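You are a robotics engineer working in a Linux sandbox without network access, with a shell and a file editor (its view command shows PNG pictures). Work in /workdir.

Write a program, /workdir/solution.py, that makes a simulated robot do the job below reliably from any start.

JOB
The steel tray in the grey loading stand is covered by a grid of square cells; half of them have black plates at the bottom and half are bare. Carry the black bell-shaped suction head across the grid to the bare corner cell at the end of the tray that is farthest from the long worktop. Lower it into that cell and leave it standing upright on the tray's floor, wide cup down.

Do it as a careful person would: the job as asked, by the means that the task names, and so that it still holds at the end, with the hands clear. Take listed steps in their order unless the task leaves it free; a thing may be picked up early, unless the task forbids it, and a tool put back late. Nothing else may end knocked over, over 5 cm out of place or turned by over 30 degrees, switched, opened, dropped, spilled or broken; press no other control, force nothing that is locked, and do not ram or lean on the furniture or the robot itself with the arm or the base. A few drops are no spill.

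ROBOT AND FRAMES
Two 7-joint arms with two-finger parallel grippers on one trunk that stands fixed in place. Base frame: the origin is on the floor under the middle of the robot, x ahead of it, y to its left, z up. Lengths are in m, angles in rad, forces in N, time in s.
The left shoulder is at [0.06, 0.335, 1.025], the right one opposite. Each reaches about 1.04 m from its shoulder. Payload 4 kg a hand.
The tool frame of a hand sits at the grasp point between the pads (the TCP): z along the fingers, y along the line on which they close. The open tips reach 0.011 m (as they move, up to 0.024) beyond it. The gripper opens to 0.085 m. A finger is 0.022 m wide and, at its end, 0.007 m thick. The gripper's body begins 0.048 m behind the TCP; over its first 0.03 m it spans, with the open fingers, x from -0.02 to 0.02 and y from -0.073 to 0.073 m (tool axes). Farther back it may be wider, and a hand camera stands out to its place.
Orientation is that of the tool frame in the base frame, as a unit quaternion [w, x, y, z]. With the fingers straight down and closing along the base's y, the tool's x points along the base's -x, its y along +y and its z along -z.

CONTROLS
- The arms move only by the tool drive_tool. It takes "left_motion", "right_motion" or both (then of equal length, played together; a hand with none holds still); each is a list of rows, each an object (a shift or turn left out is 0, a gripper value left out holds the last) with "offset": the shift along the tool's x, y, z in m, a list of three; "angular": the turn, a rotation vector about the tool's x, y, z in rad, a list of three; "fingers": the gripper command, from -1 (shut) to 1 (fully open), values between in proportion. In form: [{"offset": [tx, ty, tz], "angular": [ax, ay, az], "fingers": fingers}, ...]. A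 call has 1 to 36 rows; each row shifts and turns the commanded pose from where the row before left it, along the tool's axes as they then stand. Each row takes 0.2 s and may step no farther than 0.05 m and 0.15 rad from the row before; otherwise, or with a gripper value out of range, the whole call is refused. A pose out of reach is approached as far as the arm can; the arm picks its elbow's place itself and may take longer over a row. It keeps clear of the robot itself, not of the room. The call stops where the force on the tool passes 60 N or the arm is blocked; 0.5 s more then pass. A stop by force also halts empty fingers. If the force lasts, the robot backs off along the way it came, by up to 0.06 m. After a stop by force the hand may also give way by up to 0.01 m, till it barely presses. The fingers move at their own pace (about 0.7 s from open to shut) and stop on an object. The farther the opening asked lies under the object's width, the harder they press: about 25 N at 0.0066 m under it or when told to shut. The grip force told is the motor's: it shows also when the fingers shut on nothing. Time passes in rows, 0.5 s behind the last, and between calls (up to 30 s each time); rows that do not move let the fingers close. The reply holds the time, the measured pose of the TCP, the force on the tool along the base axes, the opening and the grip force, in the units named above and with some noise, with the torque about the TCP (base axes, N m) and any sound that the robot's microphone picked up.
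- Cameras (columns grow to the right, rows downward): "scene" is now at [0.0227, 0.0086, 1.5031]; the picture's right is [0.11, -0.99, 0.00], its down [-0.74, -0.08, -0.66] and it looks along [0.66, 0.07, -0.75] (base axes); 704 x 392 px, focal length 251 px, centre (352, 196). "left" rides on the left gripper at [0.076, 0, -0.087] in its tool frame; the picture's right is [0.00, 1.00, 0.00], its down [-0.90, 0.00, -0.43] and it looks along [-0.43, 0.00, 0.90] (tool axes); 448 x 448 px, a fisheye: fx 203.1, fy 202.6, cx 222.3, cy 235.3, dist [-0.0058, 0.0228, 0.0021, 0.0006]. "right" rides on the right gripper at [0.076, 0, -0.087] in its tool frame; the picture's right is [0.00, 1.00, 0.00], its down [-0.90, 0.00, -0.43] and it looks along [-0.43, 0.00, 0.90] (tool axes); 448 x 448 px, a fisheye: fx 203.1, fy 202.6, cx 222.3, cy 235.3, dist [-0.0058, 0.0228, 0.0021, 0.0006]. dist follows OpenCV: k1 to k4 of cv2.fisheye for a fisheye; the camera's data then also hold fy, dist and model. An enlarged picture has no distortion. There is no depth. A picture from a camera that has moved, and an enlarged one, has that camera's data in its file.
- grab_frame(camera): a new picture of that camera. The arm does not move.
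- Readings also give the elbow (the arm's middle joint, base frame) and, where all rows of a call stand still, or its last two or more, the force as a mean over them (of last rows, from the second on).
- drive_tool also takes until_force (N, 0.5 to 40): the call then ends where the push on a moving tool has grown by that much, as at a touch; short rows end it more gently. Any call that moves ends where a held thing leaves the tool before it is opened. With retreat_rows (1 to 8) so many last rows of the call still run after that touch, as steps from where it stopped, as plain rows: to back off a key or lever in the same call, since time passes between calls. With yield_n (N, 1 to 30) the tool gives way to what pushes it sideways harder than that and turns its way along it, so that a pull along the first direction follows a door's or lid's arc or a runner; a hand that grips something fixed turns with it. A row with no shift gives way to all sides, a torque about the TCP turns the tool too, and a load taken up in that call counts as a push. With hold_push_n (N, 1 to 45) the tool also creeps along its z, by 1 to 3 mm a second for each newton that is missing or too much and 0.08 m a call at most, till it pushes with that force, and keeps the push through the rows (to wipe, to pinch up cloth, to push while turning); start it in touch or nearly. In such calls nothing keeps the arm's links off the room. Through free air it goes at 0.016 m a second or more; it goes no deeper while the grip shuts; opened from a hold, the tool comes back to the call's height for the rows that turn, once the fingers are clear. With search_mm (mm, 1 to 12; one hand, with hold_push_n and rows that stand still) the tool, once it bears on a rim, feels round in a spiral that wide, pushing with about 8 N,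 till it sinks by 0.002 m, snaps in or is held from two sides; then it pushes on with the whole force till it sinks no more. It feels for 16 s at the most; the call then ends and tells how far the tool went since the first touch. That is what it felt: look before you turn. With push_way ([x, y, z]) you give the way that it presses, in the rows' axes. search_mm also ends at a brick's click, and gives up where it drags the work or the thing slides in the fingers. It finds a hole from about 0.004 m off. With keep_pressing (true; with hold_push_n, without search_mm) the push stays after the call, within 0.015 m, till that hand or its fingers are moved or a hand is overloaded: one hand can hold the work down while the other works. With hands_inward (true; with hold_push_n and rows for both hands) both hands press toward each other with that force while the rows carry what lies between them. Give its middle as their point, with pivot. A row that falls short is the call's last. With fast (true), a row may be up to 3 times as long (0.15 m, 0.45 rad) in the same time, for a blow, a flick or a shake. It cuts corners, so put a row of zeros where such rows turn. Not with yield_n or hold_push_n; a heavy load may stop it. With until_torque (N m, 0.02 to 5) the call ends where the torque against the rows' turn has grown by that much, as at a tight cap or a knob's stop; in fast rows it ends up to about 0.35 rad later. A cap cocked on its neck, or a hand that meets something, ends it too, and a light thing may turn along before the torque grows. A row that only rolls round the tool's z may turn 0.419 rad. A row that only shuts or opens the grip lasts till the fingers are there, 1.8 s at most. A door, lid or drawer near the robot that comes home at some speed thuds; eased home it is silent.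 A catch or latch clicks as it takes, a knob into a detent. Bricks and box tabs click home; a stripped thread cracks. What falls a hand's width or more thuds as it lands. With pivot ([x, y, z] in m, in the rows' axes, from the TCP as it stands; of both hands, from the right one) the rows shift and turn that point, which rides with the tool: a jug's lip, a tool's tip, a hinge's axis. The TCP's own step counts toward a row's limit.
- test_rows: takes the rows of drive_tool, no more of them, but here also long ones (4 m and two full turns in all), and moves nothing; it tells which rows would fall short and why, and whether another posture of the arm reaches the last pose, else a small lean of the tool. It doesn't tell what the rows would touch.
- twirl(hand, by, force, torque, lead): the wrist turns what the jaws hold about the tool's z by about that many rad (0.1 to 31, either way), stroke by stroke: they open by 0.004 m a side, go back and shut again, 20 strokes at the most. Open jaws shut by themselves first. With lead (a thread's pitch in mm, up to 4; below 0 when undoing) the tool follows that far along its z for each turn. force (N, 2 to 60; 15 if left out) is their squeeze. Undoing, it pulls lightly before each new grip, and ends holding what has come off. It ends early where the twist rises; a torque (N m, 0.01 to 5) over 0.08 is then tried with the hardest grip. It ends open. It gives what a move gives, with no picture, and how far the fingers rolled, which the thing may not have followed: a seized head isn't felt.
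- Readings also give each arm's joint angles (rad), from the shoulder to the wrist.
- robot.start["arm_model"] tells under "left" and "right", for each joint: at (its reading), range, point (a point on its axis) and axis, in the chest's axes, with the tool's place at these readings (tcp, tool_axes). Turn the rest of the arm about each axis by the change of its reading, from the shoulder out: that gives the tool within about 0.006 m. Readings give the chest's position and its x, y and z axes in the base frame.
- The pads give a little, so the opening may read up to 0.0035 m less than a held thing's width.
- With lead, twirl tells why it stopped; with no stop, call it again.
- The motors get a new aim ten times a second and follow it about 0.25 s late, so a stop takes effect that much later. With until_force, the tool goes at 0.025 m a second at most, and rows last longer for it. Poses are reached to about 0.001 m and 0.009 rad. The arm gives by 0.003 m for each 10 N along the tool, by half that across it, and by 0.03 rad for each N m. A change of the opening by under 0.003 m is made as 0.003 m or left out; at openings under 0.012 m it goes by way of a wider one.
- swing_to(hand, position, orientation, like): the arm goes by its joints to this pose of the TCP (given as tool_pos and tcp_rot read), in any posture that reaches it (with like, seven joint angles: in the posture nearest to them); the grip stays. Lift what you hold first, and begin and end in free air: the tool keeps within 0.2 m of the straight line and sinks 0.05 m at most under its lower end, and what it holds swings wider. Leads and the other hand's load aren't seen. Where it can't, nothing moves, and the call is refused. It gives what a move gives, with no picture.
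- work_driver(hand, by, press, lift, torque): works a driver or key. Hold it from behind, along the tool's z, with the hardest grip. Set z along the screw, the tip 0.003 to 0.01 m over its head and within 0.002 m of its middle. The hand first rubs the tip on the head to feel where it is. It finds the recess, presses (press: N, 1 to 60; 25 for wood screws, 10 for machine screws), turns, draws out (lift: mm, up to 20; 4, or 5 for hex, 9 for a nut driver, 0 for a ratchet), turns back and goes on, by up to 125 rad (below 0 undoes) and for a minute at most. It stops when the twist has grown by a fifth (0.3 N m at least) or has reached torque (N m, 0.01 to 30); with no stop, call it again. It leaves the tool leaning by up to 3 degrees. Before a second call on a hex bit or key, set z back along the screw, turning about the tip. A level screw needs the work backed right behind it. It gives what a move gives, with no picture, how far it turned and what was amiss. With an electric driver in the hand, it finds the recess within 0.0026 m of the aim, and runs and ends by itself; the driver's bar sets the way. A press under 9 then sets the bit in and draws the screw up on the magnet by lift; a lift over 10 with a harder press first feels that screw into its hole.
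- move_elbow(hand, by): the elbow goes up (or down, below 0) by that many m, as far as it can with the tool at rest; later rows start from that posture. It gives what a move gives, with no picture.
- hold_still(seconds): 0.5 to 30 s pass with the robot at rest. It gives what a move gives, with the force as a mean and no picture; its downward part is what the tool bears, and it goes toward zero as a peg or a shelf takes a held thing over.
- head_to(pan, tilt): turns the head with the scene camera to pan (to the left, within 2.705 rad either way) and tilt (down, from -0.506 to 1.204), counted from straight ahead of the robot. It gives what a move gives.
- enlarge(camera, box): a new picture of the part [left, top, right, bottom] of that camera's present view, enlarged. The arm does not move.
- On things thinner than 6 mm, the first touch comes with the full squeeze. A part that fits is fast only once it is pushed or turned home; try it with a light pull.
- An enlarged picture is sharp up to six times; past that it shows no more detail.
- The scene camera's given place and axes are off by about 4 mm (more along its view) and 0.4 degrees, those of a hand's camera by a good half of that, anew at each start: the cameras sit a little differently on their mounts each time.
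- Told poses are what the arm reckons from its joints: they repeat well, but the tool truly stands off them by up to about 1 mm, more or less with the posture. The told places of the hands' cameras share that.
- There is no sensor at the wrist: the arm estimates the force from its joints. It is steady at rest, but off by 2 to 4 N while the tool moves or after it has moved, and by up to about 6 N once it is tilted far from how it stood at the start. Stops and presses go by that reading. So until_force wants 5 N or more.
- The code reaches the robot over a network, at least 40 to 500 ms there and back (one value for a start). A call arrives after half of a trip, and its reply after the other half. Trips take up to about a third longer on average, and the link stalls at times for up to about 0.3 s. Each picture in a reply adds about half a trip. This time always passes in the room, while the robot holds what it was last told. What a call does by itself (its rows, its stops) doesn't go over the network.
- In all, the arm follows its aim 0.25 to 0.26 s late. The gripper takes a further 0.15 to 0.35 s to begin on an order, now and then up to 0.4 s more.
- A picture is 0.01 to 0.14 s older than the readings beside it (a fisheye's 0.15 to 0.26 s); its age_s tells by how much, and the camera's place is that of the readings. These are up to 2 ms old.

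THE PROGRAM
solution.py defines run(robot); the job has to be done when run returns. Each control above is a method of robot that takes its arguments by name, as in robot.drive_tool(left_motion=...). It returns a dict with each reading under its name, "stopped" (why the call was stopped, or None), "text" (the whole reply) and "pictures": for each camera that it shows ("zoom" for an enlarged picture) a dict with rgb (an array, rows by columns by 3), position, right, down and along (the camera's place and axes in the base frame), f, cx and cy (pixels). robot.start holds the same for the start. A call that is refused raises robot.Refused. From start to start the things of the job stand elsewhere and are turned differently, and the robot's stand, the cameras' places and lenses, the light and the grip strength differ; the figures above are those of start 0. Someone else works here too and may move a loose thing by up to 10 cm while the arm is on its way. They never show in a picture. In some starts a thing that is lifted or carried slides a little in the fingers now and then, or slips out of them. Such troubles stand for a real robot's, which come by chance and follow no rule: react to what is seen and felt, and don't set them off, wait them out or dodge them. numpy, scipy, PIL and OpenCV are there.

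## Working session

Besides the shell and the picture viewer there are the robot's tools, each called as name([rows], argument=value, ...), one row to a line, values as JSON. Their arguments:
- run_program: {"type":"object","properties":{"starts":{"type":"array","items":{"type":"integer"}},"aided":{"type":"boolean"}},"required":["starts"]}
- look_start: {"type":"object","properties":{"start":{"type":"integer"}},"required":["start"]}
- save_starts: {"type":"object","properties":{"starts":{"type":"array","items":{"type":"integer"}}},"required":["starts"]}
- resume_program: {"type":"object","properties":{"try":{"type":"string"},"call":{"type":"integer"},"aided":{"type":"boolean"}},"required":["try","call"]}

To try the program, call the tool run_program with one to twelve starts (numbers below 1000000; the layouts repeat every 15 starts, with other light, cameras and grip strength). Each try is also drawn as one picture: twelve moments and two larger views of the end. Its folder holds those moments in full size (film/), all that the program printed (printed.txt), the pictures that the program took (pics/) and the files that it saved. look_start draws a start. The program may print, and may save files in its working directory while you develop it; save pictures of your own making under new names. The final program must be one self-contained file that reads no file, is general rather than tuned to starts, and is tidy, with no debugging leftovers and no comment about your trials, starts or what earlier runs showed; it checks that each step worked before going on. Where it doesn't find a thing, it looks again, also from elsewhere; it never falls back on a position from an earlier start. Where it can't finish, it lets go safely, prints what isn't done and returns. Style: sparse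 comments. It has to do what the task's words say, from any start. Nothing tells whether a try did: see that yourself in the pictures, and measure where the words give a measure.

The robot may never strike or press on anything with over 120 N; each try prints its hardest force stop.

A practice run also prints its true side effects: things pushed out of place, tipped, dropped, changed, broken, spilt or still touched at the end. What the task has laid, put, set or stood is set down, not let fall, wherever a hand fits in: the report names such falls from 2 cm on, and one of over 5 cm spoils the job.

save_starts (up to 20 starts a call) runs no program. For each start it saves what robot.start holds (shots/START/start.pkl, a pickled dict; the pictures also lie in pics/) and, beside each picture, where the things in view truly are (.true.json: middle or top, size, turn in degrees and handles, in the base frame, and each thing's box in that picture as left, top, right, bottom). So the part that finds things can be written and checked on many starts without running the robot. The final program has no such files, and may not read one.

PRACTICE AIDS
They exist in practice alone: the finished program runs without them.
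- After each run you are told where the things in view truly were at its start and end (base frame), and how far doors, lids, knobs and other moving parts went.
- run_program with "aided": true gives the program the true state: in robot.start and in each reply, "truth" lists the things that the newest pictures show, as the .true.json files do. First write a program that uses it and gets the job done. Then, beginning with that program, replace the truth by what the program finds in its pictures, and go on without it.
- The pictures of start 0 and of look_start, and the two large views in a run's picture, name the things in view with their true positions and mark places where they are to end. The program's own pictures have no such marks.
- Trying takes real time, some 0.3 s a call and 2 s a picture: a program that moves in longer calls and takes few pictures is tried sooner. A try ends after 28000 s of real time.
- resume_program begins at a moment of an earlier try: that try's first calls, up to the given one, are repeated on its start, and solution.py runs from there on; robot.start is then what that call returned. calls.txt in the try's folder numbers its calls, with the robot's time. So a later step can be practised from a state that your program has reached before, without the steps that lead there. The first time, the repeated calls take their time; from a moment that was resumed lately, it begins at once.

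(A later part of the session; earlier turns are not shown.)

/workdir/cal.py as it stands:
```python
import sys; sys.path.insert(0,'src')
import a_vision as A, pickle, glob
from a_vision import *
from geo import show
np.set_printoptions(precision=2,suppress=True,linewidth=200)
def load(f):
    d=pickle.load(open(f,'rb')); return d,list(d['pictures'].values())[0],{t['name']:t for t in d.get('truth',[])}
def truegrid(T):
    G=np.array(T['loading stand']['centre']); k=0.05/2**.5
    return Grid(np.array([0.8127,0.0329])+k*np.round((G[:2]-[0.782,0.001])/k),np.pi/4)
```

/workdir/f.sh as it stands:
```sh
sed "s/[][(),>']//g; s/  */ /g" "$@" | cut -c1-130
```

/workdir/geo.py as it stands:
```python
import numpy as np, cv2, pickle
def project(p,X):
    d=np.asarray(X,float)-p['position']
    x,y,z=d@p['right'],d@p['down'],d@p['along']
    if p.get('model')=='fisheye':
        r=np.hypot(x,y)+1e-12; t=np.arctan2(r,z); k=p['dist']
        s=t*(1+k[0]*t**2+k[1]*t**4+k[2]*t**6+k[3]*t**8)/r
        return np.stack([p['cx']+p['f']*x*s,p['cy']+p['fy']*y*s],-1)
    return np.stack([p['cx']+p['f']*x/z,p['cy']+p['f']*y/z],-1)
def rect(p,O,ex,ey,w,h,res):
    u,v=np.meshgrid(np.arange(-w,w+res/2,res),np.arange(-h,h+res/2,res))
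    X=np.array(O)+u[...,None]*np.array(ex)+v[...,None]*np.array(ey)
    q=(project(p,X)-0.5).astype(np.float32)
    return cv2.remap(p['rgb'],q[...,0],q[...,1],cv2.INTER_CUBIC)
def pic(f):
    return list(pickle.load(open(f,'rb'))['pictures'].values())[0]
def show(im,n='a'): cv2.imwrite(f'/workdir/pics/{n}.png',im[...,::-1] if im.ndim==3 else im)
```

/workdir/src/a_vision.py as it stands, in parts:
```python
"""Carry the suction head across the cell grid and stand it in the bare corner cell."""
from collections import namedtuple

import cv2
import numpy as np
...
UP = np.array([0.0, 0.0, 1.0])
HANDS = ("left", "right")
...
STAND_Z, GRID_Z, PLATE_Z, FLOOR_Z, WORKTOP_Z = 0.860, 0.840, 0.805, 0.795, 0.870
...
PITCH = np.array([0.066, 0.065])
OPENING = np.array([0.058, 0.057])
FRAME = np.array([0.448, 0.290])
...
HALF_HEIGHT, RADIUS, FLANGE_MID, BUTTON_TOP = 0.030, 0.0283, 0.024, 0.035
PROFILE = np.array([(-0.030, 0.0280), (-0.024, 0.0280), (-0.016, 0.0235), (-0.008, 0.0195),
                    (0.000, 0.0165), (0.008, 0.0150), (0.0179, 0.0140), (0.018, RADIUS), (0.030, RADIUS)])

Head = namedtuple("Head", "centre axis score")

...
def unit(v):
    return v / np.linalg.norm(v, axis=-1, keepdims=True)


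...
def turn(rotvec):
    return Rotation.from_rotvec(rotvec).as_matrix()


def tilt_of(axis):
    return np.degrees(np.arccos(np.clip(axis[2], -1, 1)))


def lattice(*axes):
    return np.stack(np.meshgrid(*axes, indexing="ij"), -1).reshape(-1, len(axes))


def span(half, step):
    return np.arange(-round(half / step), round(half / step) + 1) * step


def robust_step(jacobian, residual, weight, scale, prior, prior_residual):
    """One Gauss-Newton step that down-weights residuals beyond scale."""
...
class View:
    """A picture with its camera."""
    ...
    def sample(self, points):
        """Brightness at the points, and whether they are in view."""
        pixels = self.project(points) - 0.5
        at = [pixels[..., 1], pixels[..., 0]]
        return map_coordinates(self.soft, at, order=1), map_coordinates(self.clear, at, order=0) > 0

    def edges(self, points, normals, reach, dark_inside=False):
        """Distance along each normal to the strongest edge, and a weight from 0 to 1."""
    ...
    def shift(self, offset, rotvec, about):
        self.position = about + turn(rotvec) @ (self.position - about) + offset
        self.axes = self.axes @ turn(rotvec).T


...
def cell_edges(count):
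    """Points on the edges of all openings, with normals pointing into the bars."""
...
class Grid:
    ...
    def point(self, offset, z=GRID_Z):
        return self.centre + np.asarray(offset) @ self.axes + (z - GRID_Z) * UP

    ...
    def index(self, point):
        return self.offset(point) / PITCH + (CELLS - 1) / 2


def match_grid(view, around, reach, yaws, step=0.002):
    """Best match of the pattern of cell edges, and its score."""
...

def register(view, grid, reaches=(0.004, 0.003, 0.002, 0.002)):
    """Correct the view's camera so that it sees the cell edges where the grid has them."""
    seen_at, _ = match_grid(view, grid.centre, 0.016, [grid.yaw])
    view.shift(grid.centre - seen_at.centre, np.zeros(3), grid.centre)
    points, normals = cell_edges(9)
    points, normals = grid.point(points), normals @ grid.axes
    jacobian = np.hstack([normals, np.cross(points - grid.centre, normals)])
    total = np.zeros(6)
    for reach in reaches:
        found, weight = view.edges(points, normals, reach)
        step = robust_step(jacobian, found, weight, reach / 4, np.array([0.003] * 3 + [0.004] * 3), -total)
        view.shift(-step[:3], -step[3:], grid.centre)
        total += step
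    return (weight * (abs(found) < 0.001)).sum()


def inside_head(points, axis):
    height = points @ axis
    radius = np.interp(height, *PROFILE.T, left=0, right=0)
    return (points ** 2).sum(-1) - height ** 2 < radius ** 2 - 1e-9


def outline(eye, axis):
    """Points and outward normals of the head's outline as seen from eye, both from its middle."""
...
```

View /workdir/pics/a.png

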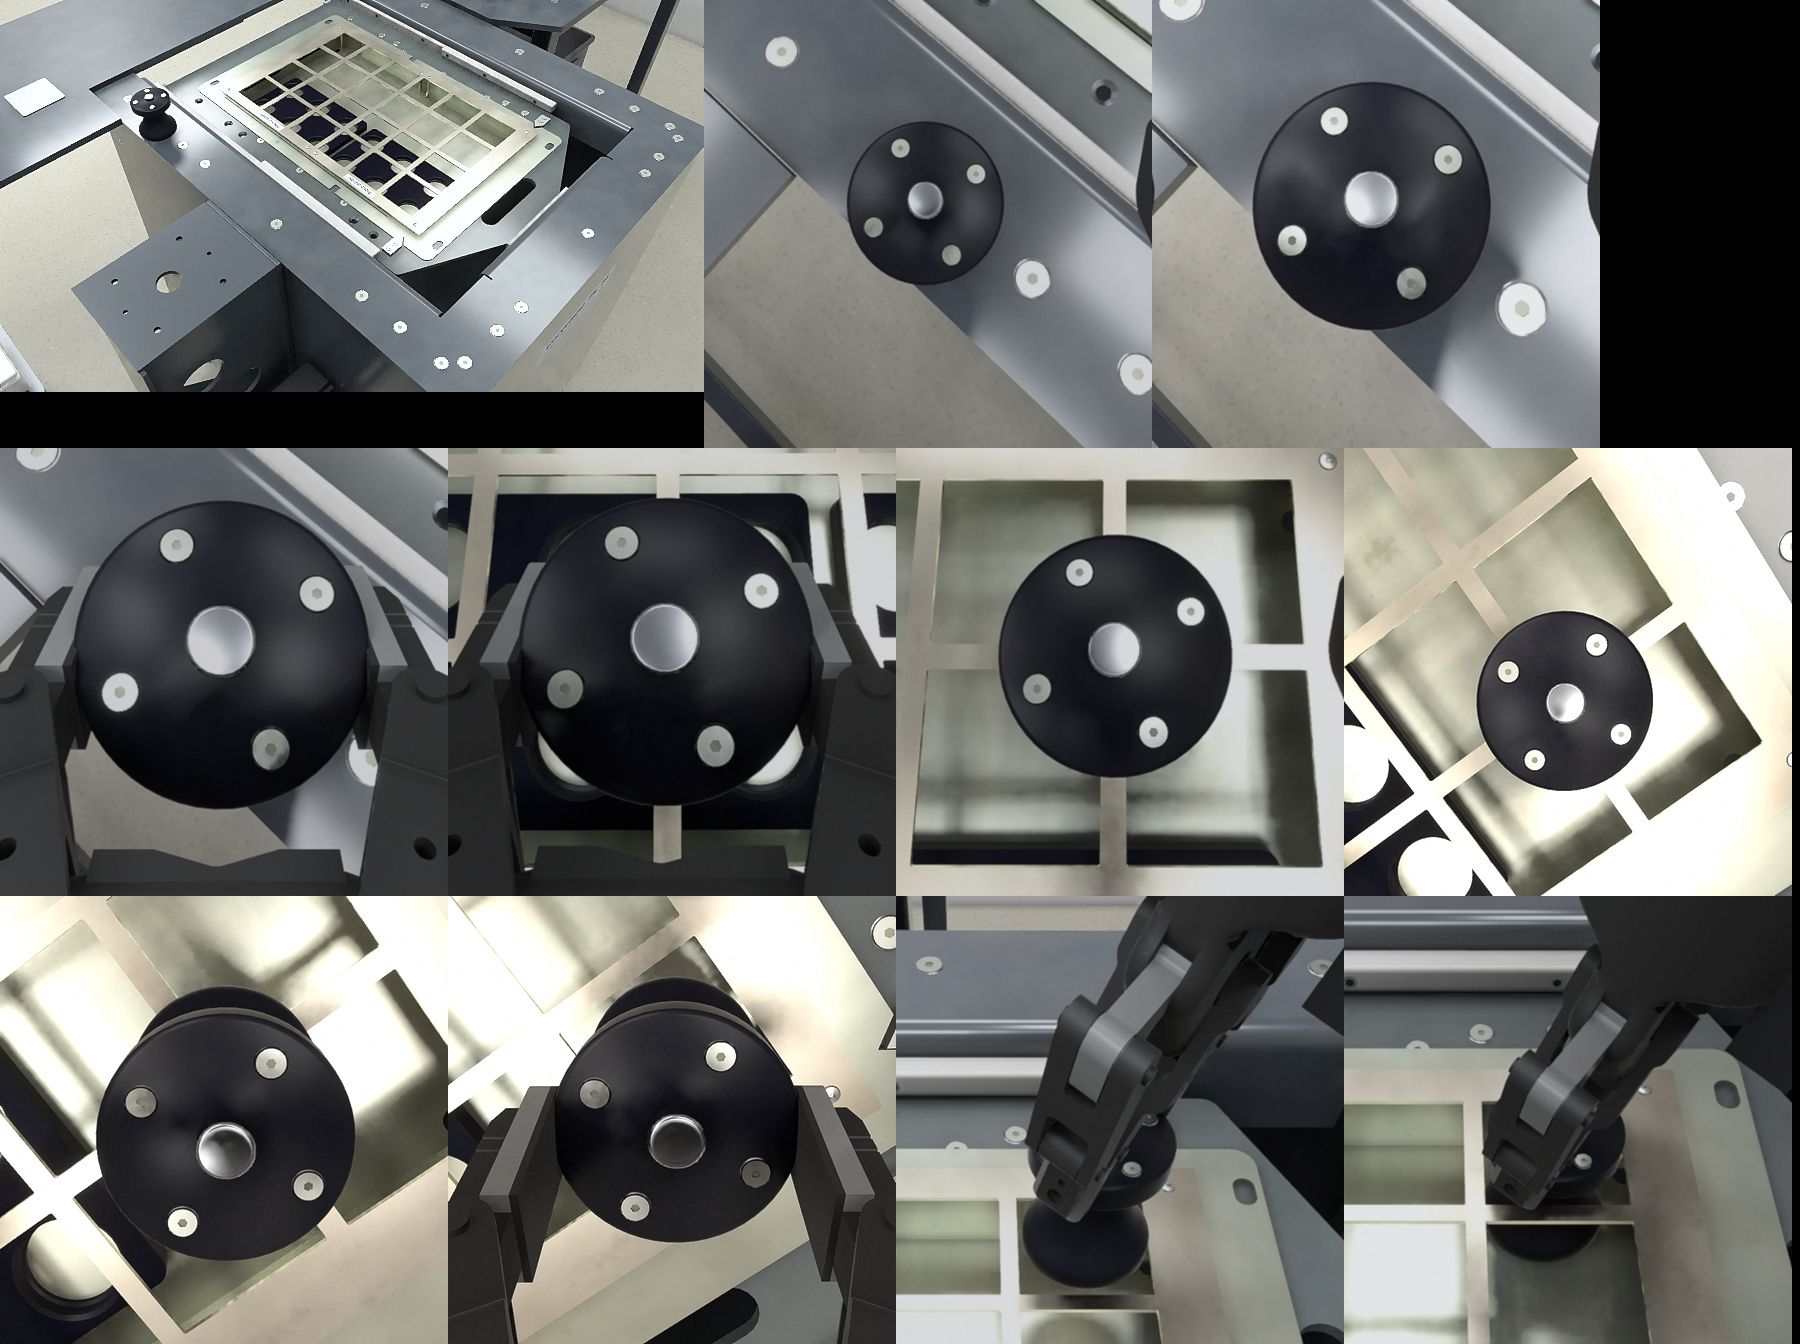

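```bash
cd /workdir && ls runs/007_start5/*.pkl runs/007_start10/*.pkl; sh f.sh runs/010_start3/log.txt | head -14;  sh f.sh runs/010_start7/log.txt | head -14; cat > t.py <<'E'
from cal import *
import geo
ims=[]
for f in sorted(glob.glob('runs/007_start5/side*.pkl')+glob.glob('runs/007_start10/side*.pkl')):
    if '_w' in f: continue
    d,p,T=load(f); H=np.array(T['suction head']['centre']); v=View(p)
    e=v.position-H; print(f,e,np.degrees(np.arctan2(e[2],np.hypot(*e[:2]))),p['f'])
    im=cv2.resize(p['rgb'],None,fx=2,fy=2,interpolation=cv2.INTER_CUBIC)
    im=(255*(im/255.)**0.55).astype(np.uint8)
    pts,n=outline(e,UP)
    for q in v.project(pts+H): cv2.circle(im,(int(q[0]*2),int(q[1]*2)),1,(255,0,0),-1)
    ims.append(im)
show(np.hstack(ims[:2]))
E
python t.py
```

```text
runs/007_start10/side.pkl
runs/007_start10/side2.pkl
runs/007_start10/side2_w.pkl
runs/007_start10/side_w.pkl
runs/007_start5/side.pkl
runs/007_start5/side2.pkl
runs/007_start5/side2_w.pkl
runs/007_start5/side_w.pkl
swing left 0.4724 0.1896 -0.2721 1.9537 0.9723 0.803 -1.6097 0.000792597725056053 -0.0004 -0.0001 0.0005 None
pre 37.9 z 0.89 tilt 0 1.1 0. -12.3 e -0.1 0.2 0.3 F 1.8 2.8 -2.2 0.0605 0.1 -0.0 
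rise 40.2 z 0.899 tilt 0 0.6 1. -12.6 e 0.4 0.2 0.6 F 1.5 1.0 -3.7 0.056 2.4 -0.0 
shut 41.8 z 0.898 tilt 0 0.6 1.1 -13.1 e 0.4 0.1 0.1 F 1.4 1.0 -3.6 0.056 19.0 -0.0 
carry 47.1 z 0.885 tilt 10 1.2 2.6 -29.1 e 0.5 0.7 0.7 F -1.1 2.1 -2.3 0.0556 19.4 -0.0 
carry 50.2 z 0.878 tilt 22 -2.3 7.3 -27.5 e 1.4 -1.3 12.1 F -4.3 1.6 11.9 0.0556 19.9 -0.0 
carry 53.9 z 0.878 tilt 66 -8.7 14.6 -15.4 e -0.2 -0.7 0. F 1.4 1.9 -3.1 0.0556 18.5 -0.0 
carry 57.1 z 0.878 tilt 66 -8.8 14. -15.9 e 0.6 0.5 0.5 F 0.0 3.5 -3.2 0.0556 18.8 -0.0 
stand 60.2 z 0.877 tilt 68 -9.5 14. -15. e 0. 0. 0. F 0.4 1.9 -3.3 0.0556 18.9 -0.0 stopped in row 4 left hand: the force on the t
left 63.5 z 0.825 tilt 0 7.8 41.2 -127.5 e -0.3 0.8 0.5 F 0.2 1.1 -1.3 0.0851 0.0 -0.0 
swing right 0.1926 0.7444 -0.5111 1.1492 0.4511 1.1058 -0.4258 0.00013652922410050669 -0. -0.0004 0.0005 None
rshut 87.4 z 0.825 tilt 0 4.5 1.7 -38.9 e 0.2 -0.4 0.5 F -1.6 -3.0 1.9 0.0563 20.9 -0.0 
rlift 89.9 z 0.825 tilt 0 4.8 1.8 -39.1 e -0.1 -0.5 -3.3 F -0.1 -2.0 -4.5 0.0563 20.6 -0.0 
over 92.3 z 0.847 tilt 47 11.9 10.7 -56. e 0. 0. 0. F -3.7 8.7 10.2 0.0147 20.7 -0.0 stopped in row 6 right hand: the held thing l
swing left 0.0086 0.3776 -0.1283 1.6812 0.1237 0.3545 -0.0933 0.00025104989937571923 -0.0003 0.0002 0.0003 None
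pre 27.0 z 0.89 tilt 0 1.2 -0.6 -12.3 e -0.2 0.5 0.3 F 0.6 -1.2 -0.7 0.0604 0.0 -0.0 
rise 29.1 z 0.899 tilt 0 1.4 -0.6 -12.1 e 0.6 0.5 0.1 F 0.7 -0.9 -3.9 0.0559 3.0 -0.0 
shut 30.3 z 0.899 tilt 0 1.6 -0.4 -12.9 e 0.4 0.3 0.9 F 0.4 -1.2 -3.7 0.0559 19.9 -0.0 
carry 33.5 z 0.902 tilt 0 1.6 -0.6 -12. e 0.4 -0.1 0.9 F 1.4 -1.5 -2.2 0.0559 19.3 -0.0 
carry 35.3 z 0.881 tilt 0 0.8 -0.7 -12.4 e 0.6 -0.3 0.3 F 0.5 -2.2 -1.5 0.0559 19.4 -0.0 
carry 37.7 z 0.881 tilt 0 1.1 -0.9 -12.6 e 0.3 -0.2 0.5 F 0.1 -0.9 -1.8 0.0559 19.3 -0.0 
carry 40.6 z 0.879 tilt 3 -0.4 -1.9 -14.1 e -0.2 0.8 0. F 0.0 -0.7 -1.6 0.0559 19.0 -0.0 
stand 42.9 z 0.871 tilt 3 -0.1 -0.7 -14. e 0. 0. 0. F 0.8 -1.6 0.2 0.0559 18.9 -0.0 stopped in row 6 left hand: the force on the t
left 45.4 z 0.87 tilt 0 -1. -2.7 -75.1 e -0.1 1. 0.1 F 0.2 -2.7 -2.1 0.0848 0.1 -0.0 
swing right 0.0567 0.7102 -0.5278 1.0652 0.4139 1.2121 -0.3193 0.00010436780131115 -0.0003 -0.0003 0.0003 None
rshut 64.5 z 0.87 tilt 0 3.8 1.5 -38.9 e -0.1 -0.5 0.5 F 0.2 1.2 3.6 0.0559 20.4 -0.0 
rlift 65.8 z 0.872 tilt 0 4. 1.3 -39.2 e -0.3 -0.3 -1.2 F 1.1 1.4 -1.9 0.0559 20.8 -0.0 
over 67.0 z 0.874 tilt 0 3.8 0.3 -38.6 e 0.6 0.1 0.2 F 0.6 0.8 -0.5 0.0559 20.8 -0.0 
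runs/007_start10/side.pkl [-0.2  -0.2   0.08] 14.807828194012908 623.3
runs/007_start10/side2.pkl [-0.2  -0.2   0.17] 30.03815784541727 610.6
runs/007_start5/side.pkl [-0.2  -0.2   0.08] 14.798846601342312 623.8
runs/007_start5/side2.pkl [-0.2  -0.2   0.17] 29.802272441287986 605.9
```

View /workdir/pics/a.png

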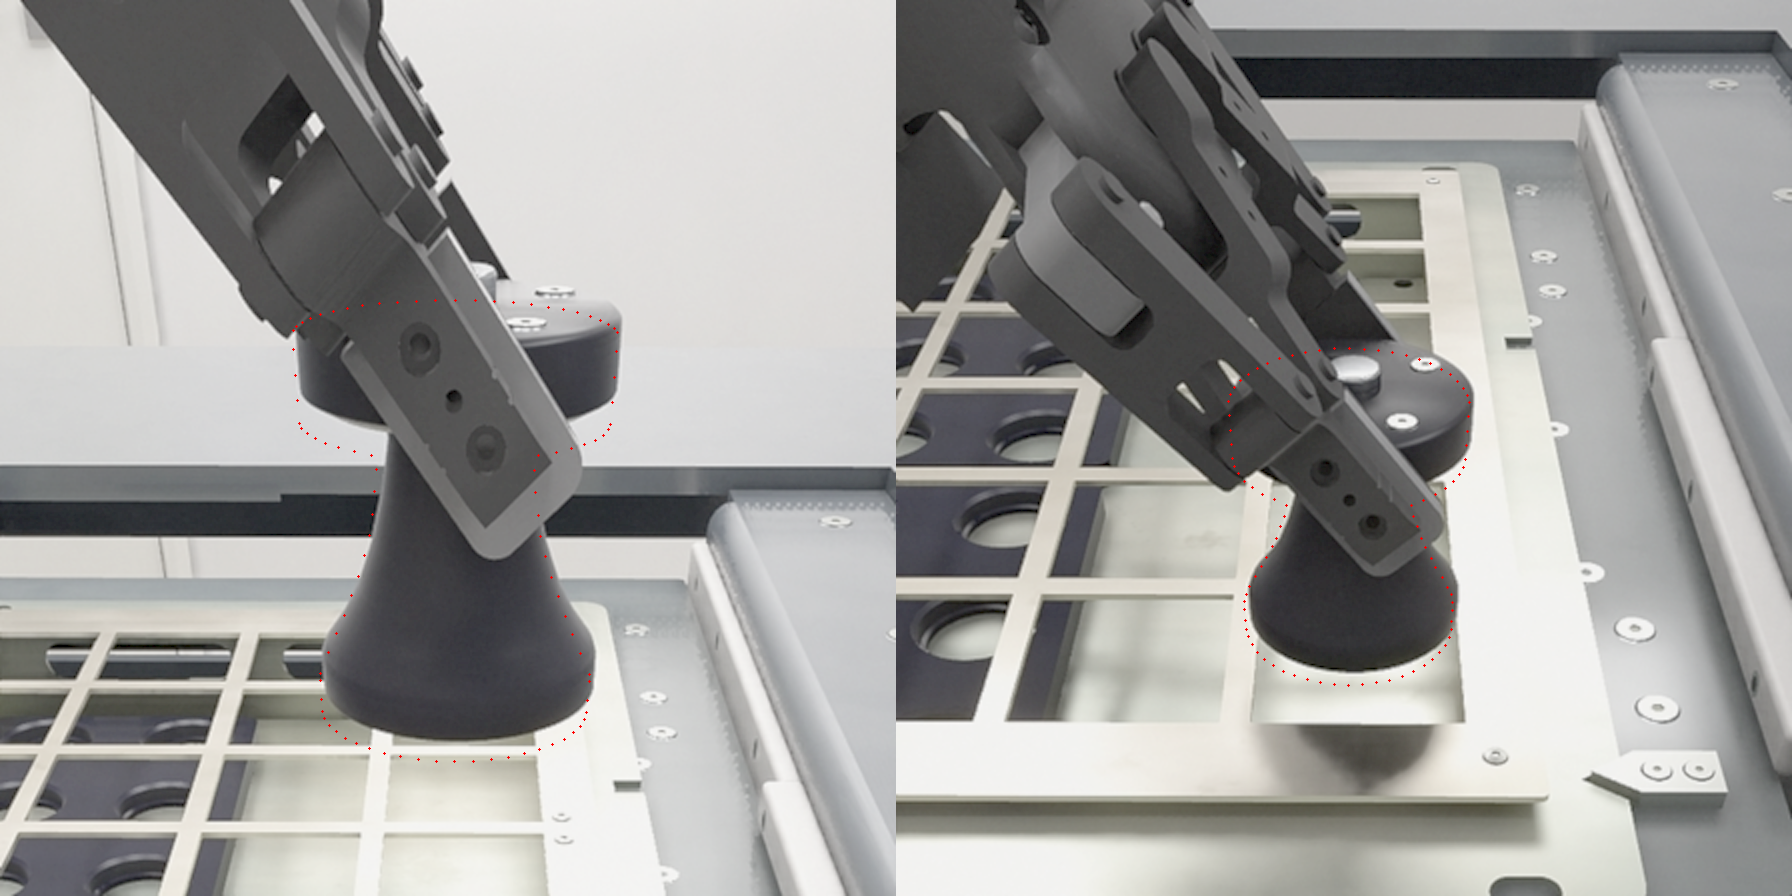

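```bash
cd /workdir && cat > t.py <<'E'
from cal import *
import geo
ims=[]
A.PROFILE=np.array([(-0.030, 0.0275), (-0.024, 0.0280), (-0.019, 0.0260),(-0.012, 0.0200), (-0.005, 0.0170),
                    (0.003, 0.0145), (0.0179, 0.0125), (0.018, RADIUS), (0.030, RADIUS)])
for f in ['runs/007_start10/side.pkl','runs/007_start5/side.pkl']:
    d,p,T=load(f); H=np.array(T['suction head']['centre']); v=View(p); print(T['suction head'])
    e=v.position-H; ex=unit(np.cross(UP,e)); ey=unit(np.cross(ex,e))
    im=geo.rect(p,H,ex,ey,0.04,0.045,0.0001)
    im=(255*(im/255.)**0.55).astype(np.uint8)
    pts,n=outline(e,UP)
    r=pts-e; q=e+r*(-(e@e)/(r@e))[:,None]
    for a in q: cv2.circle(im,(int(400+a@ex*1e4),int(450+a@ey*1e4)),2,(255,0,0),-1)
    for k in range(0,900,50): cv2.line(im,(0,k),(15,k),(0,0,255)); cv2.line(im,(k,0),(k,15),(0,0,255))
    ims.append(im)
show(np.hstack(ims[:2]))
E
python t.py
```

```text
{'name': 'suction head', 'centre': [0.727, -0.188, 0.975], 'size': [0.057, 0.057, 0.06], 'yaw': -137.0, 'tilt': 0, 'foot_top_z': [0.945, 1.005]}
{'name': 'suction head', 'centre': [0.764, -0.152, 0.974], 'size': [0.057, 0.057, 0.06], 'yaw': -63.0, 'tilt': 1, 'foot_top_z': [0.944, 1.005]}
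```

View /workdir/pics/a.png

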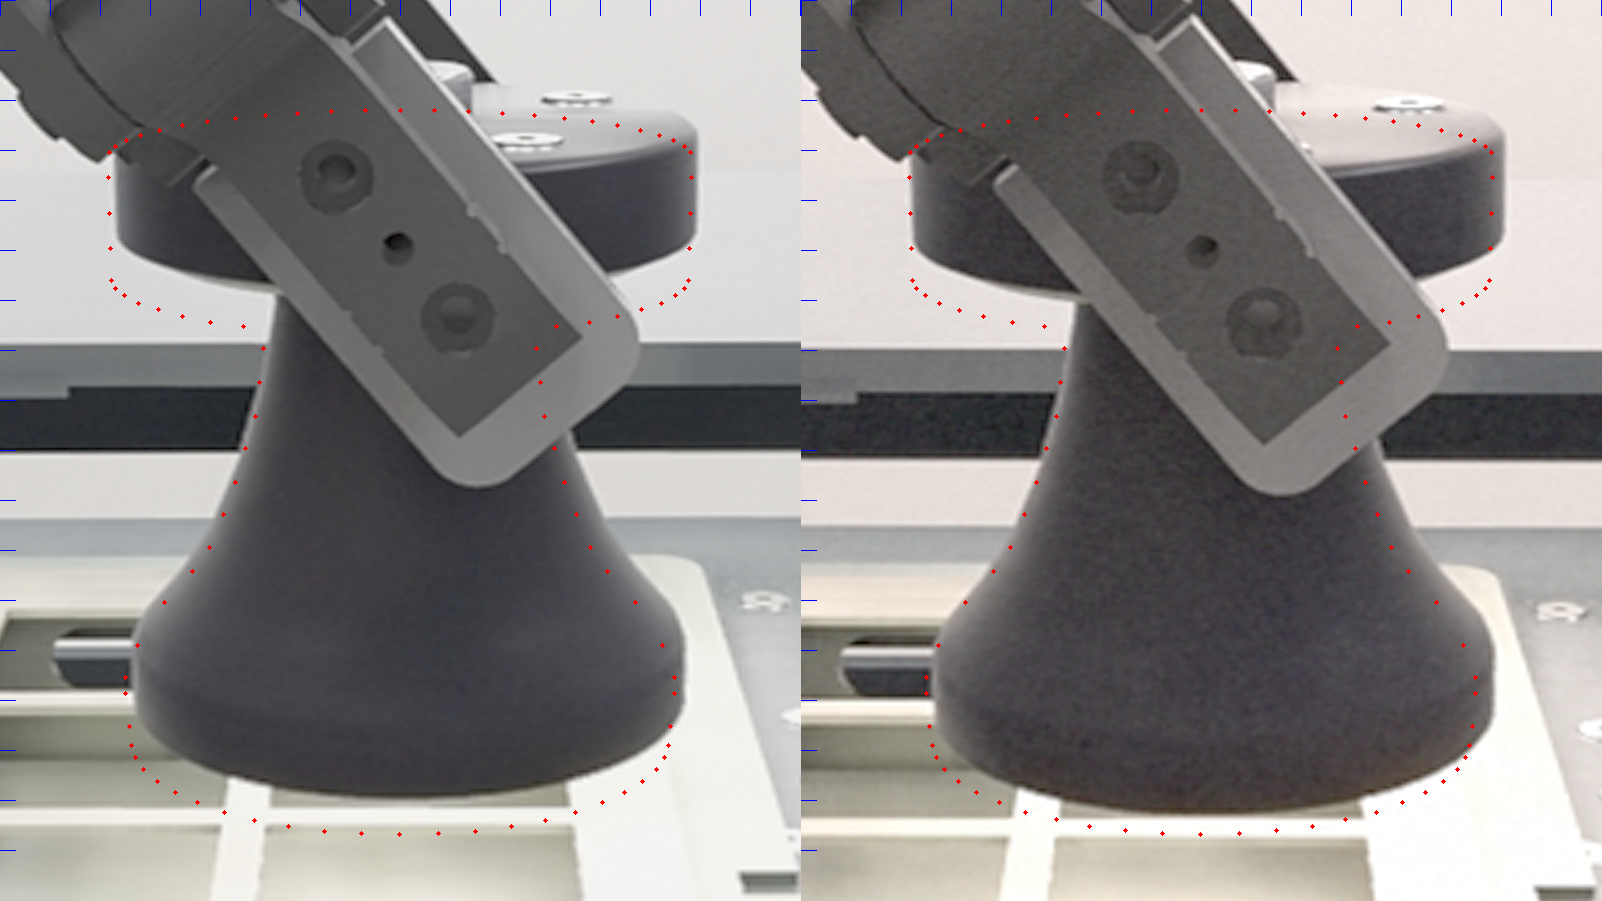

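```bash
cd /workdir && python - <<'E'
s=open('src/a_vision.py').read()
a=s.index('PROFILE = '); b=s.index('Head = namedtuple')
s=s[:a]+'''PROFILE = np.array([(-0.0298, 0.0275), (-0.024, 0.0280), (-0.019, 0.0260), (-0.012, 0.0203), (-0.005, 0.0170),
                    (0.003, 0.0145), (0.0182, 0.0125), (0.0183, RADIUS), (0.0296, RADIUS)])

Pose = namedtuple("Pose", "position rotation")
'''+s[b:]
s=s.replace("OPENING = np.array([0.058, 0.057])","OPENING = np.array([0.0578, 0.0568])")
a=s.index('def register'); b=s.index('def inside_head')
s=s[:a]+'''def grid_error(view, grid):
    """Shift and turn of the grid as the view sees it, or None if too little of it shows."""
    view = copy(view)
    coarse = match_grid(view, grid.centre, 0.016, [grid.yaw])[0].centre - grid.centre
    view.shift(-coarse, np.zeros(3), grid.centre)
    points, normals = cell_edges(9)
    points, normals = grid.point(points), normals @ grid.axes
    rays = points - view.position
    slant = (normals * rays).sum(1) / -rays[:, 2]
    gradient = normals + slant[:, None] * UP
    jacobian = np.hstack([gradient, np.cross(points - grid.centre, gradient)])
    # A far edge also shows the plate's inner wall, which blurs it.
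    trust = 1 / (1 + (np.maximum(slant, 0) / 0.1) ** 2) / (1 + slant ** 2)
    total, prior = np.zeros(6), np.array([0.002, 0.002, 0.001, 0.001, 0.001, 0.01])
    for reach in (0.005, 0.003, 0.002, 0.002):
        found, weight = view.edges(points, normals, reach)
        step = robust_step(jacobian, found, weight * trust, reach / 4, prior, -total)
        view.shift(-step[:3], -step[3:], grid.centre)
        total += step
    support = (weight * (abs(found) < 0.0007) * (slant < 0.1)) @ abs(normals @ grid.axes.T)
    return total + np.r_[coarse, 0, 0, 0] if support.min() > 8 else None


def register(view, grid):
    """Correct the view's camera so that it sees the cell edges where the grid has them."""
    error = grid_error(view, grid)
    if error is not None:
        view.shift(-error[:3], -error[3:], grid.centre)
    return error is not None


'''+s[b:]
s=s.replace("from collections import namedtuple\n","from collections import namedtuple\nfrom copy import copy\n")
s+='''

def darkness(values):
    return np.clip((115 - values) / 45, 0, 1)


def outline_scores(views, centres, axis, band=0.0025):
    """How well a dark outline shows at each of these neighbouring centres, from 0 to 1."""
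    hits = tests = 0
    for view in views:
        points, normals = outline(view.position - centres.mean(0), axis)
        core = (points + np.outer(points @ axis * 0.8, axis)) / 2
        (inner, _), (outer, seen), (middle, _) = (
            view.sample(centres[:, None] + p) for p in (points - band * normals, points + band * normals, core))
        seen &= centres[:, 2:] + points[:, 2] > GRID_Z
        contrast = np.clip((outer - inner) / (0.6 * inner + 10), -0.5, 1)
        hits += (contrast * darkness(inner) * darkness(middle) * seen).mean(1)
        tests += seen.mean(1) + 0.15
    return hits / tests


def search_head(views, centres, axes):
    """The best of all these centres and axes."""
    best = Head(centres[0], UP, 0)
    probes = centres + np.maximum(GRID_Z + 0.01 - centres[:, 2:], 0) * UP
    for view in views:
        values, seen = view.sample(probes[:, None] + lattice(*[(-0.009, 0.009)] * 2, [0]))
        likely = (np.where(seen, darkness(values), 1)).mean(1) > 0.45
        centres, probes = centres[likely], probes[likely]
    if not len(centres):
        return best
    size = 0.2 * min(np.linalg.norm(view.position - centres.mean(0)) for view in views)
    tiles = np.round((centres - centres.mean(0)) / max(size, 0.03)) @ [1, 1000, 0]
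    for tile in np.unique(tiles):
        group = centres[tiles == tile]
        for axis in axes:
            scores = outline_scores(views, group, axis)
            if scores.max() > best.score:
                best = Head(group[scores.argmax()], axis, scores.max())
    return best


def fit_head(views, head, rise=1e-6, tip=1e-6):
    """Refine a pose on the outline's edges; rise and tip say how unsure its height and axis are."""
    centre, axis = head.centre, head.axis
    total, prior = np.zeros(6), np.array([0.005, 0.005, rise, tip, tip, tip])
    for reach in (0.005, 0.004, 0.003, 0.002, 0.002):
        rows = []
        for view in views:
            points, normals = outline(view.position - centre, axis)
            found, weight = view.edges(centre + points, normals, reach, dark_inside=True)
            rows.append(np.c_[normals, np.cross(points, normals), found, weight * (centre[2] + points[:, 2] > GRID_Z - 0.002)])
        rows = np.vstack(rows)
        step = robust_step(rows[:, :6], rows[:, 6], rows[:, 7], reach / 3, prior, -total)
        centre, axis, total = centre + step[:3], turn(step[3:]) @ axis, total + step
    return Head(centre, axis, outline_scores(views, centre[None], axis, 0.0018)[0])


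def gripper_parts(width, margin=0.0):
    """Corner points of the hand's convex parts, in the tool frame."""
    half = width / 2
    boxes = [((-0.02, 0.02), (-0.04, 0.04), (-0.08, -0.066)), ((-0.045, 0.045), (-0.05, 0.05), (-0.32, -0.095)),
             ((0.05, 0.095), (-0.025, 0.025), (-0.14, -0.095))]
    for side in (1, -1):
        boxes += [((-0.011, 0.011), sorted((side * half, side * (half + 0.008))), (-0.022, fingertip(width))),
                  ((-0.016, 0.016), sorted((side * half, side * (half + 0.03))), (-0.075, -0.022))]
    return [lattice(*(np.array(box) + [-margin, margin])) for box in boxes]


def fingertip(width):
    return np.interp(width, (0, 0.056, 0.085), (0.024, 0.020, 0.011))
'''
open('src/a_vision.py','w').write(s)
E
cat >> cal.py <<'E'
def mat(q): return Rotation.from_quat(np.roll(q,-1)).as_matrix()
def mkview(d,p):
    return View(p,[np.array(d[h+'_tool_pos'])+b@mat(d[h+'_tcp_rot']).T for h in HANDS for b in gripper_parts(d[h+'_gripper_width'],0.002)])
def draw(v,head,size=448,crop=0.07):
    im=np.asarray(v.lens['rgb'],np.uint8).copy(); im=(255*(im/255.)**0.7).astype(np.uint8); im[v.clear==0,2]=160
    c=v.project(head.centre); r=np.linalg.norm(v.project(head.centre+crop*v.axes[0])-c); k=size/2/r
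    M=np.array([[k,0,size/2-k*(c[0]-.5)],[0,k,size/2-k*(c[1]-.5)]]); im=cv2.warpAffine(im,M,(size,size),flags=cv2.INTER_CUBIC)
    pts,n=outline(v.position-head.centre,head.axis)
    for q in (v.project(pts+head.centre)-c)*k+size/2: cv2.circle(im,(int(round(q[0])),int(round(q[1]))),1,(255,0,0),-1)
    return im
def sheet(ims,n=4):
    ims=ims+[ims[0]*0]*(-len(ims)%n); show(np.vstack([np.hstack(ims[i:i+n]) for i in range(0,len(ims),n)]))
E
cat > t.py <<'E'
from cal import *
import time
ims=[]
for st in (1,10,28,7):
  for n in ['scz','a1_w','a2_w','a2','h1_w','c2_w','s1_w','s1','r1_w','r2_w','l4','l4_w','l6','r7_w']:
    d,p,T=load('runs/010_start%d/%s.pkl'%(st,n)); H=np.array(T['suction head']['centre']); v=mkview(d,p)
    if n=='scz': g=truegrid(T)
    e=grid_error(v,g); t=time.time()
    r=0.5 if n=='scz' else 0.1
    h=search_head([v],H+[0.001,0.002,0]+lattice(span(r,0.003),span(r,0.003),[0]),[UP]); s0=h.score; t=time.time()-t
    h=fit_head([v],h); raw=h.centre-H
    register(v,g); h=fit_head([v],Head(H,UP,0)); h5=fit_head([v],h,0.003,0.1)
    print(st,n,'%.1fs %.2f %.2f'%(t,s0,h.score),'raw',raw[:2]*1e3,'reg',(h.centre-H)@g.axes.T*1e3,'5d',(h5.centre-H)*1e3,'%.1f'%tilt_of(h5.axis),None if e is None else (e*1e3).round(1))
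    if st==1: ims.append(draw(v,h,336))
sheet(ims,5)
E
python t.py | sh f.sh
```

```text
1 scz 1.6s 0.69 0.66 raw 3.84 4.26 reg 1.16 -0.44 5d 6.8 2.75 -5.1 3.6 0.9 3.1 1.4 -0.2 -0. -1.1
1 a1_w 0.0s 0.71 0.75 raw -0.62 2.36 reg 2.16 -1.51 5d 2.74 0.43 -1.82 0.6 -2.8 2. 0.2 0.2 0.4 1.2
1 a2_w 0.1s 0.78 0.79 raw -0.16 1.77 reg 1.55 -1.26 5d 2.28 0.01 -0.85 0.8 -2.3 1.5 0. -0.1 0.2 -0.1
1 a2 0.1s 0.75 0.74 raw -0.53 1.69 reg 0.82 1.57 5d -0.56 1.69 -0.39 0.1 None
1 h1_w 0.1s 0.72 0.72 raw 0.12 1.07 reg 1.42 -1.51 5d 2.09 0.09 0.35 0.2 -2. 1. -0.4 0.2 0.6 -0.3
1 c2_w 0.1s 0.78 0.78 raw 1.31 1.56 reg 0.53 -1.57 5d 1.05 -1.14 -1.91 0.3 0.1 2.7 0.8 -0.1 0.2 -1.7
1 s1_w 0.1s 0.85 0.87 raw 0.94 1.05 reg 0.29 -1.69 5d 1.19 -0.85 -2.69 0.1 -0.1 1.8 -0.9 -0. 0.2 -2.1
1 s1 0.1s 0.87 0.87 raw 0.7 1.37 reg -0.06 -1.21 5d 0.81 -0.89 -0.05 0.0 0.1 2.2 -0.1 -0. 0. -1.2
1 r1_w 0.0s 0.76 0.77 raw -2.88 -0.13 reg 0.66 -1.87 5d 1.78 -0.52 -4.14 1.0 -4.1 0.6 2.1 0.1 0.4 -3.1
1 r2_w 0.1s 0.71 0.74 raw -3.94 -0.75 reg 0.11 -1.46 5d 0.76 -0.83 -2.28 0.5 -4.4 0.1 1.3 -0.6 0.9 -3.6
1 l4 0.1s 0.74 0.73 raw -0.41 2.34 reg 0.03 -0.88 5d 1.05 -1.29 -1.08 0.6 -0.7 2.8 -0.1 0. -0. -1.9
1 l4_w 0.1s 0.80 0.76 raw 1.76 2.22 reg 1.28 -2.32 5d 3.21 -2.71 -2.2 0.8 0. 2.4 -0.8 -0.3 0.5 -2.8
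1 l6 0.1s 0.48 0.31 raw 67. 95. reg -0.06 -3.67 5d 2.69 -5.62 0.87 2.7 -0.8 2.8 0.2 -0. -0. -1.3
1 r7_w 0.1s 0.72 0.72 raw -2.68 -0.47 reg 0.54 -2. 5d 0.79 -0.08 -2.65 1.5 -2.6 -0.1 3.4 -0.2 0.6 -2.2
10 scz 0.9s 0.55 0.42 raw -285.68 272.38 reg 0.49 -2.07 5d 5.94 1.44 -5.24 4.8 2.2 -4.8 -0.7 -0.3 0.5 -1.4
10 a1_w 0.0s 0.54 0.61 raw -0.31 -2.06 reg 0.4 -0.37 5d 0.38 0.16 -2.33 0.3 -0.5 -2.1 1. -0.1 -0.4 0.9
10 a2_w 0.1s 0.73 0.79 raw -0.72 -1.89 reg 0.56 -0.97 5d 0.84 -0.04 -2.04 0.9 -1.3 -1.4 1.4 -0.6 -0.1 1.5
10 a2 0.2s 0.80 0.76 raw -0.88 -2.03 reg -2.06 -0.81 5d -0.88 -2.04 -0.32 0.0 None
10 h1_w 0.1s 0.75 0.72 raw -0.31 -2.4 reg 0.33 -1.61 5d 1.32 -0.58 -1.41 0.4 -1.3 -1.7 1. -0.1 -0.1 1.4
10 c2_w 0.1s 0.74 0.72 raw -1.24 -1.35 reg 0.2 -0.92 5d 0.94 -0.39 -1.32 0.2 -2.2 -1. 0.7 0. 0.1 0.5
10 s1_w 0.1s 0.85 0.86 raw -1.42 -1.6 reg -0.3 -0.78 5d 0.31 -0.86 -1.54 0.2 -2.2 -0.7 -0.1 0. 0.1 2.3
10 s1 0.1s 0.87 0.87 raw -1.78 -1.33 reg -0.33 -0.66 5d 0.22 -0.69 -0.08 0.0 -2.3 -0.5 -0.2 -0. 0. 2.1
10 r1_w 0.0s 0.77 0.86 raw 2.94 -0.18 reg 0.25 -1.01 5d 0.28 -1.36 -3.38 1.8 2. 0.6 0.8 -0.1 0.2 0.8
10 r2_w 0.1s 0.73 0.75 raw 2.33 -0.02 reg -0.28 -0.58 5d -0.07 -0.83 -1.89 0.3 2. 0.8 1. -0.8 1. 1.6
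10 l4 0.1s 0.79 0.72 raw -1.28 -1.66 reg -0.3 -1.17 5d 0.17 -0.05 1.08 1.4 -1.9 -0.7 -0.2 0. -0. 0.6
10 l4_w 0.1s 0.79 0.77 raw 0.67 -1.97 reg 0.91 -2.8 5d 1.78 0.54 2.01 1.2 -2.4 -0.1 0.5 -0.3 0. 1.6
10 l6 0.1s 0.74 0.67 raw -1.29 -1.65 reg -0.34 -1.14 5d 0.53 -0.44 0.33 1.4 -1.8 -0.7 -0.2 0. -0. 0.1
10 r7_w 0.1s 0.71 0.74 raw 3.4 -0.25 reg 0.27 -1.11 5d 0.46 -1.78 -2.87 2.7 2.2 0.3 1.6 -0.5 0.5 1.4
28 scz 1.2s 0.72 0.65 raw -1.11 -3.35 reg -0.36 -1.18 5d 5.03 0.59 -5.55 2.0 -3.5 -3.4 2. -0.1 -0.7 -2.7
28 a1_w 0.0s 0.28 0.24 raw 0.59 -1.6 reg -0.26 -1.39 5d 0.43 -1.32 -3.81 2.3 -0.3 -0.6 -0.5 -0. 0.1 -0. 
28 a2_w 0.1s 0.57 0.55 raw 0.65 -0.34 reg 0.53 -1.37 5d 1.73 -0.69 -3.15 1.1 -0.4 -0.8 -2. -0.3 0.3 -1.4
28 a2 0.1s 0.62 0.58 raw 0.47 -1.14 reg -0.66 -1.22 5d 0.73 -1.28 -4.12 1.7 None
28 h1_w 0.1s 0.55 0.54 raw -0.72 -2.1 reg -0.26 -0.8 5d 0.96 -0.67 -2.6 1.1 -0.7 -1.2 -2.2 -0.5 0.2 -1.8
28 c2_w 0.1s 0.50 0.57 raw -1.44 -4.2 reg -0.69 -1.96 5d 1.63 -0.95 -2.56 0.3 -1.6 -1.6 -2.8 0. 0.3 2.1
28 s1_w 0.1s 0.44 0.52 raw -42.22 89.68 reg -0.26 -1.93 5d 1.18 -0.7 -4.6 0.2 -1.6 -1.7 -2.6 0.1 0.2 1.9
28 s1 0.1s 0.78 0.87 raw -0.97 -3.58 reg -0.15 -1.15 5d 0.69 -0.75 -2.28 0.5 -1.3 -2. -2. 0.2 0. -1.5
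28 r1_w 0.0s 0.59 0.66 raw -0.63 0.99 reg 0.72 -1.55 5d 2.31 -0.08 -5.34 3.7 -2.2 1.4 -0.7 0. 0.5 -0.9
28 r2_w 0.1s 0.71 0.74 raw -1.32 -0.22 reg -0.19 -1.27 5d 0.22 -1.08 -3.04 0.5 -1.9 0.7 -1.2 -0.5 0.4 -0.5
28 l4 0.1s 0.75 0.75 raw -1.05 -0.51 reg 0.81 -1.72 5d 2.82 -2.44 -2.83 1.5 -2.5 0.2 0.2 0. -0. -2.1
28 l4_w 0.1s 0.64 0.62 raw 1.23 -1.45 reg 1.91 -2.14 5d 2.97 -0.53 -0.93 1.6 -0.8 -2.3 -1.9 -0.4 0.1 -1.8
28 l6 0.1s 0.48 0.44 raw 64. 98. reg -0.52 -6.72 5d 4.17 -6.21 0.28 1.4 -2.7 0.3 0.4 -0. -0. -1.1
28 r7_w 0.1s 0.68 0.74 raw -0.88 -0.37 reg -0.39 -1.36 5d 0.4 -0.44 -3.47 1.6 -1.7 0.9 -0.5 -0.4 0.1 0.1
7 scz 1.0s 0.51 0.50 raw -8. 3.34 reg 1.22 -1.21 5d 7.33 1.99 -5.42 4.4 -11.1 2.8 -0. 0.5 1.3 -4.2
7 a1_w 0.0s 0.64 0.68 raw 0.69 0.85 reg -0.2 -1.11 5d 0.38 -0.74 -1.7 0.2 -1. 1.4 2.2 0.3 -0.3 -4.5
7 a2_w 0.1s 0.66 0.72 raw 0.41 0.38 reg -0.25 -1.01 5d 0.77 -0.83 -0.72 0.3 -1. 1.1 2.4 0.5 -0.2 -3.3
7 a2 0.1s 0.72 0.69 raw 0.15 0.23 reg 0.27 0.06 5d 0.16 0.23 1.95 0.1 None
7 h1_w 0.1s 0.57 0.62 raw -0.07 -0.07 reg -0.23 -0.79 5d 0.41 -0.57 -0.25 0.2 -0.9 1. 2.3 0.4 -0.3 -1.8
7 c2_w 0.1s 0.62 0.63 raw 0.84 -0.62 reg 0.84 -1.26 5d 1.4 -0.42 -0.68 0.2 -0.7 0. 1.6 -0. 0. -3.1
7 s1_w 0.1s 0.81 0.82 raw 0.63 -0.71 reg 0.37 -1.04 5d 0.87 -0.38 -2.6 0.4 -0.1 -0.3 1.7 -0.1 -0. -0.8
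7 s1 0.1s 0.87 0.87 raw 0.33 -0.85 reg -0.54 -0.77 5d 0.18 -0.91 0.42 0.1 0.5 -0. 1.2 -0.2 0. -2.2
7 r1_w 0.0s 0.59 0.55 raw -1.68 -2.04 reg -0.84 -0.97 5d 0.29 -0.6 -6.84 2.3 -1.2 -1. -1.8 -0.1 0.9 -3.1
7 r2_w 0.1s 0.67 0.75 raw -1.78 -1.81 reg -0.42 -0.69 5d -0.19 -1.02 -3.88 0.5 -1.8 -1.2 -2.6 -0.3 0.7 -2.8
7 l4 0.1s 0.77 0.76 raw 1.84 -1.43 reg 0.23 -1.32 5d 0.18 0.9 2.25 0.7 1.3 -0.8 -0.1 0.1 -0.1 -2.6
7 l4_w 0.1s 0.78 0.77 raw 3.8 -1.52 reg 2. -3.26 5d 4.13 -1.74 -0.87 1.0 -0.3 0.8 2.2 -0.1 0.3 -3.1
7 l6 0.1s 0.52 0.27 raw 100. 59. reg -2.82 0.41 5d 0.28 0.6 2.41 8.2 1.2 -0.9 -0. 0. -0. -1.9
7 r7_w 0.1s 0.83 0.61 raw 0.97 0.05 reg 2.53 -0.59 5d 2.14 1.99 -4.84 6.1 -1.1 -1.8 -1.3 -0.5 0.3 -3.6
```

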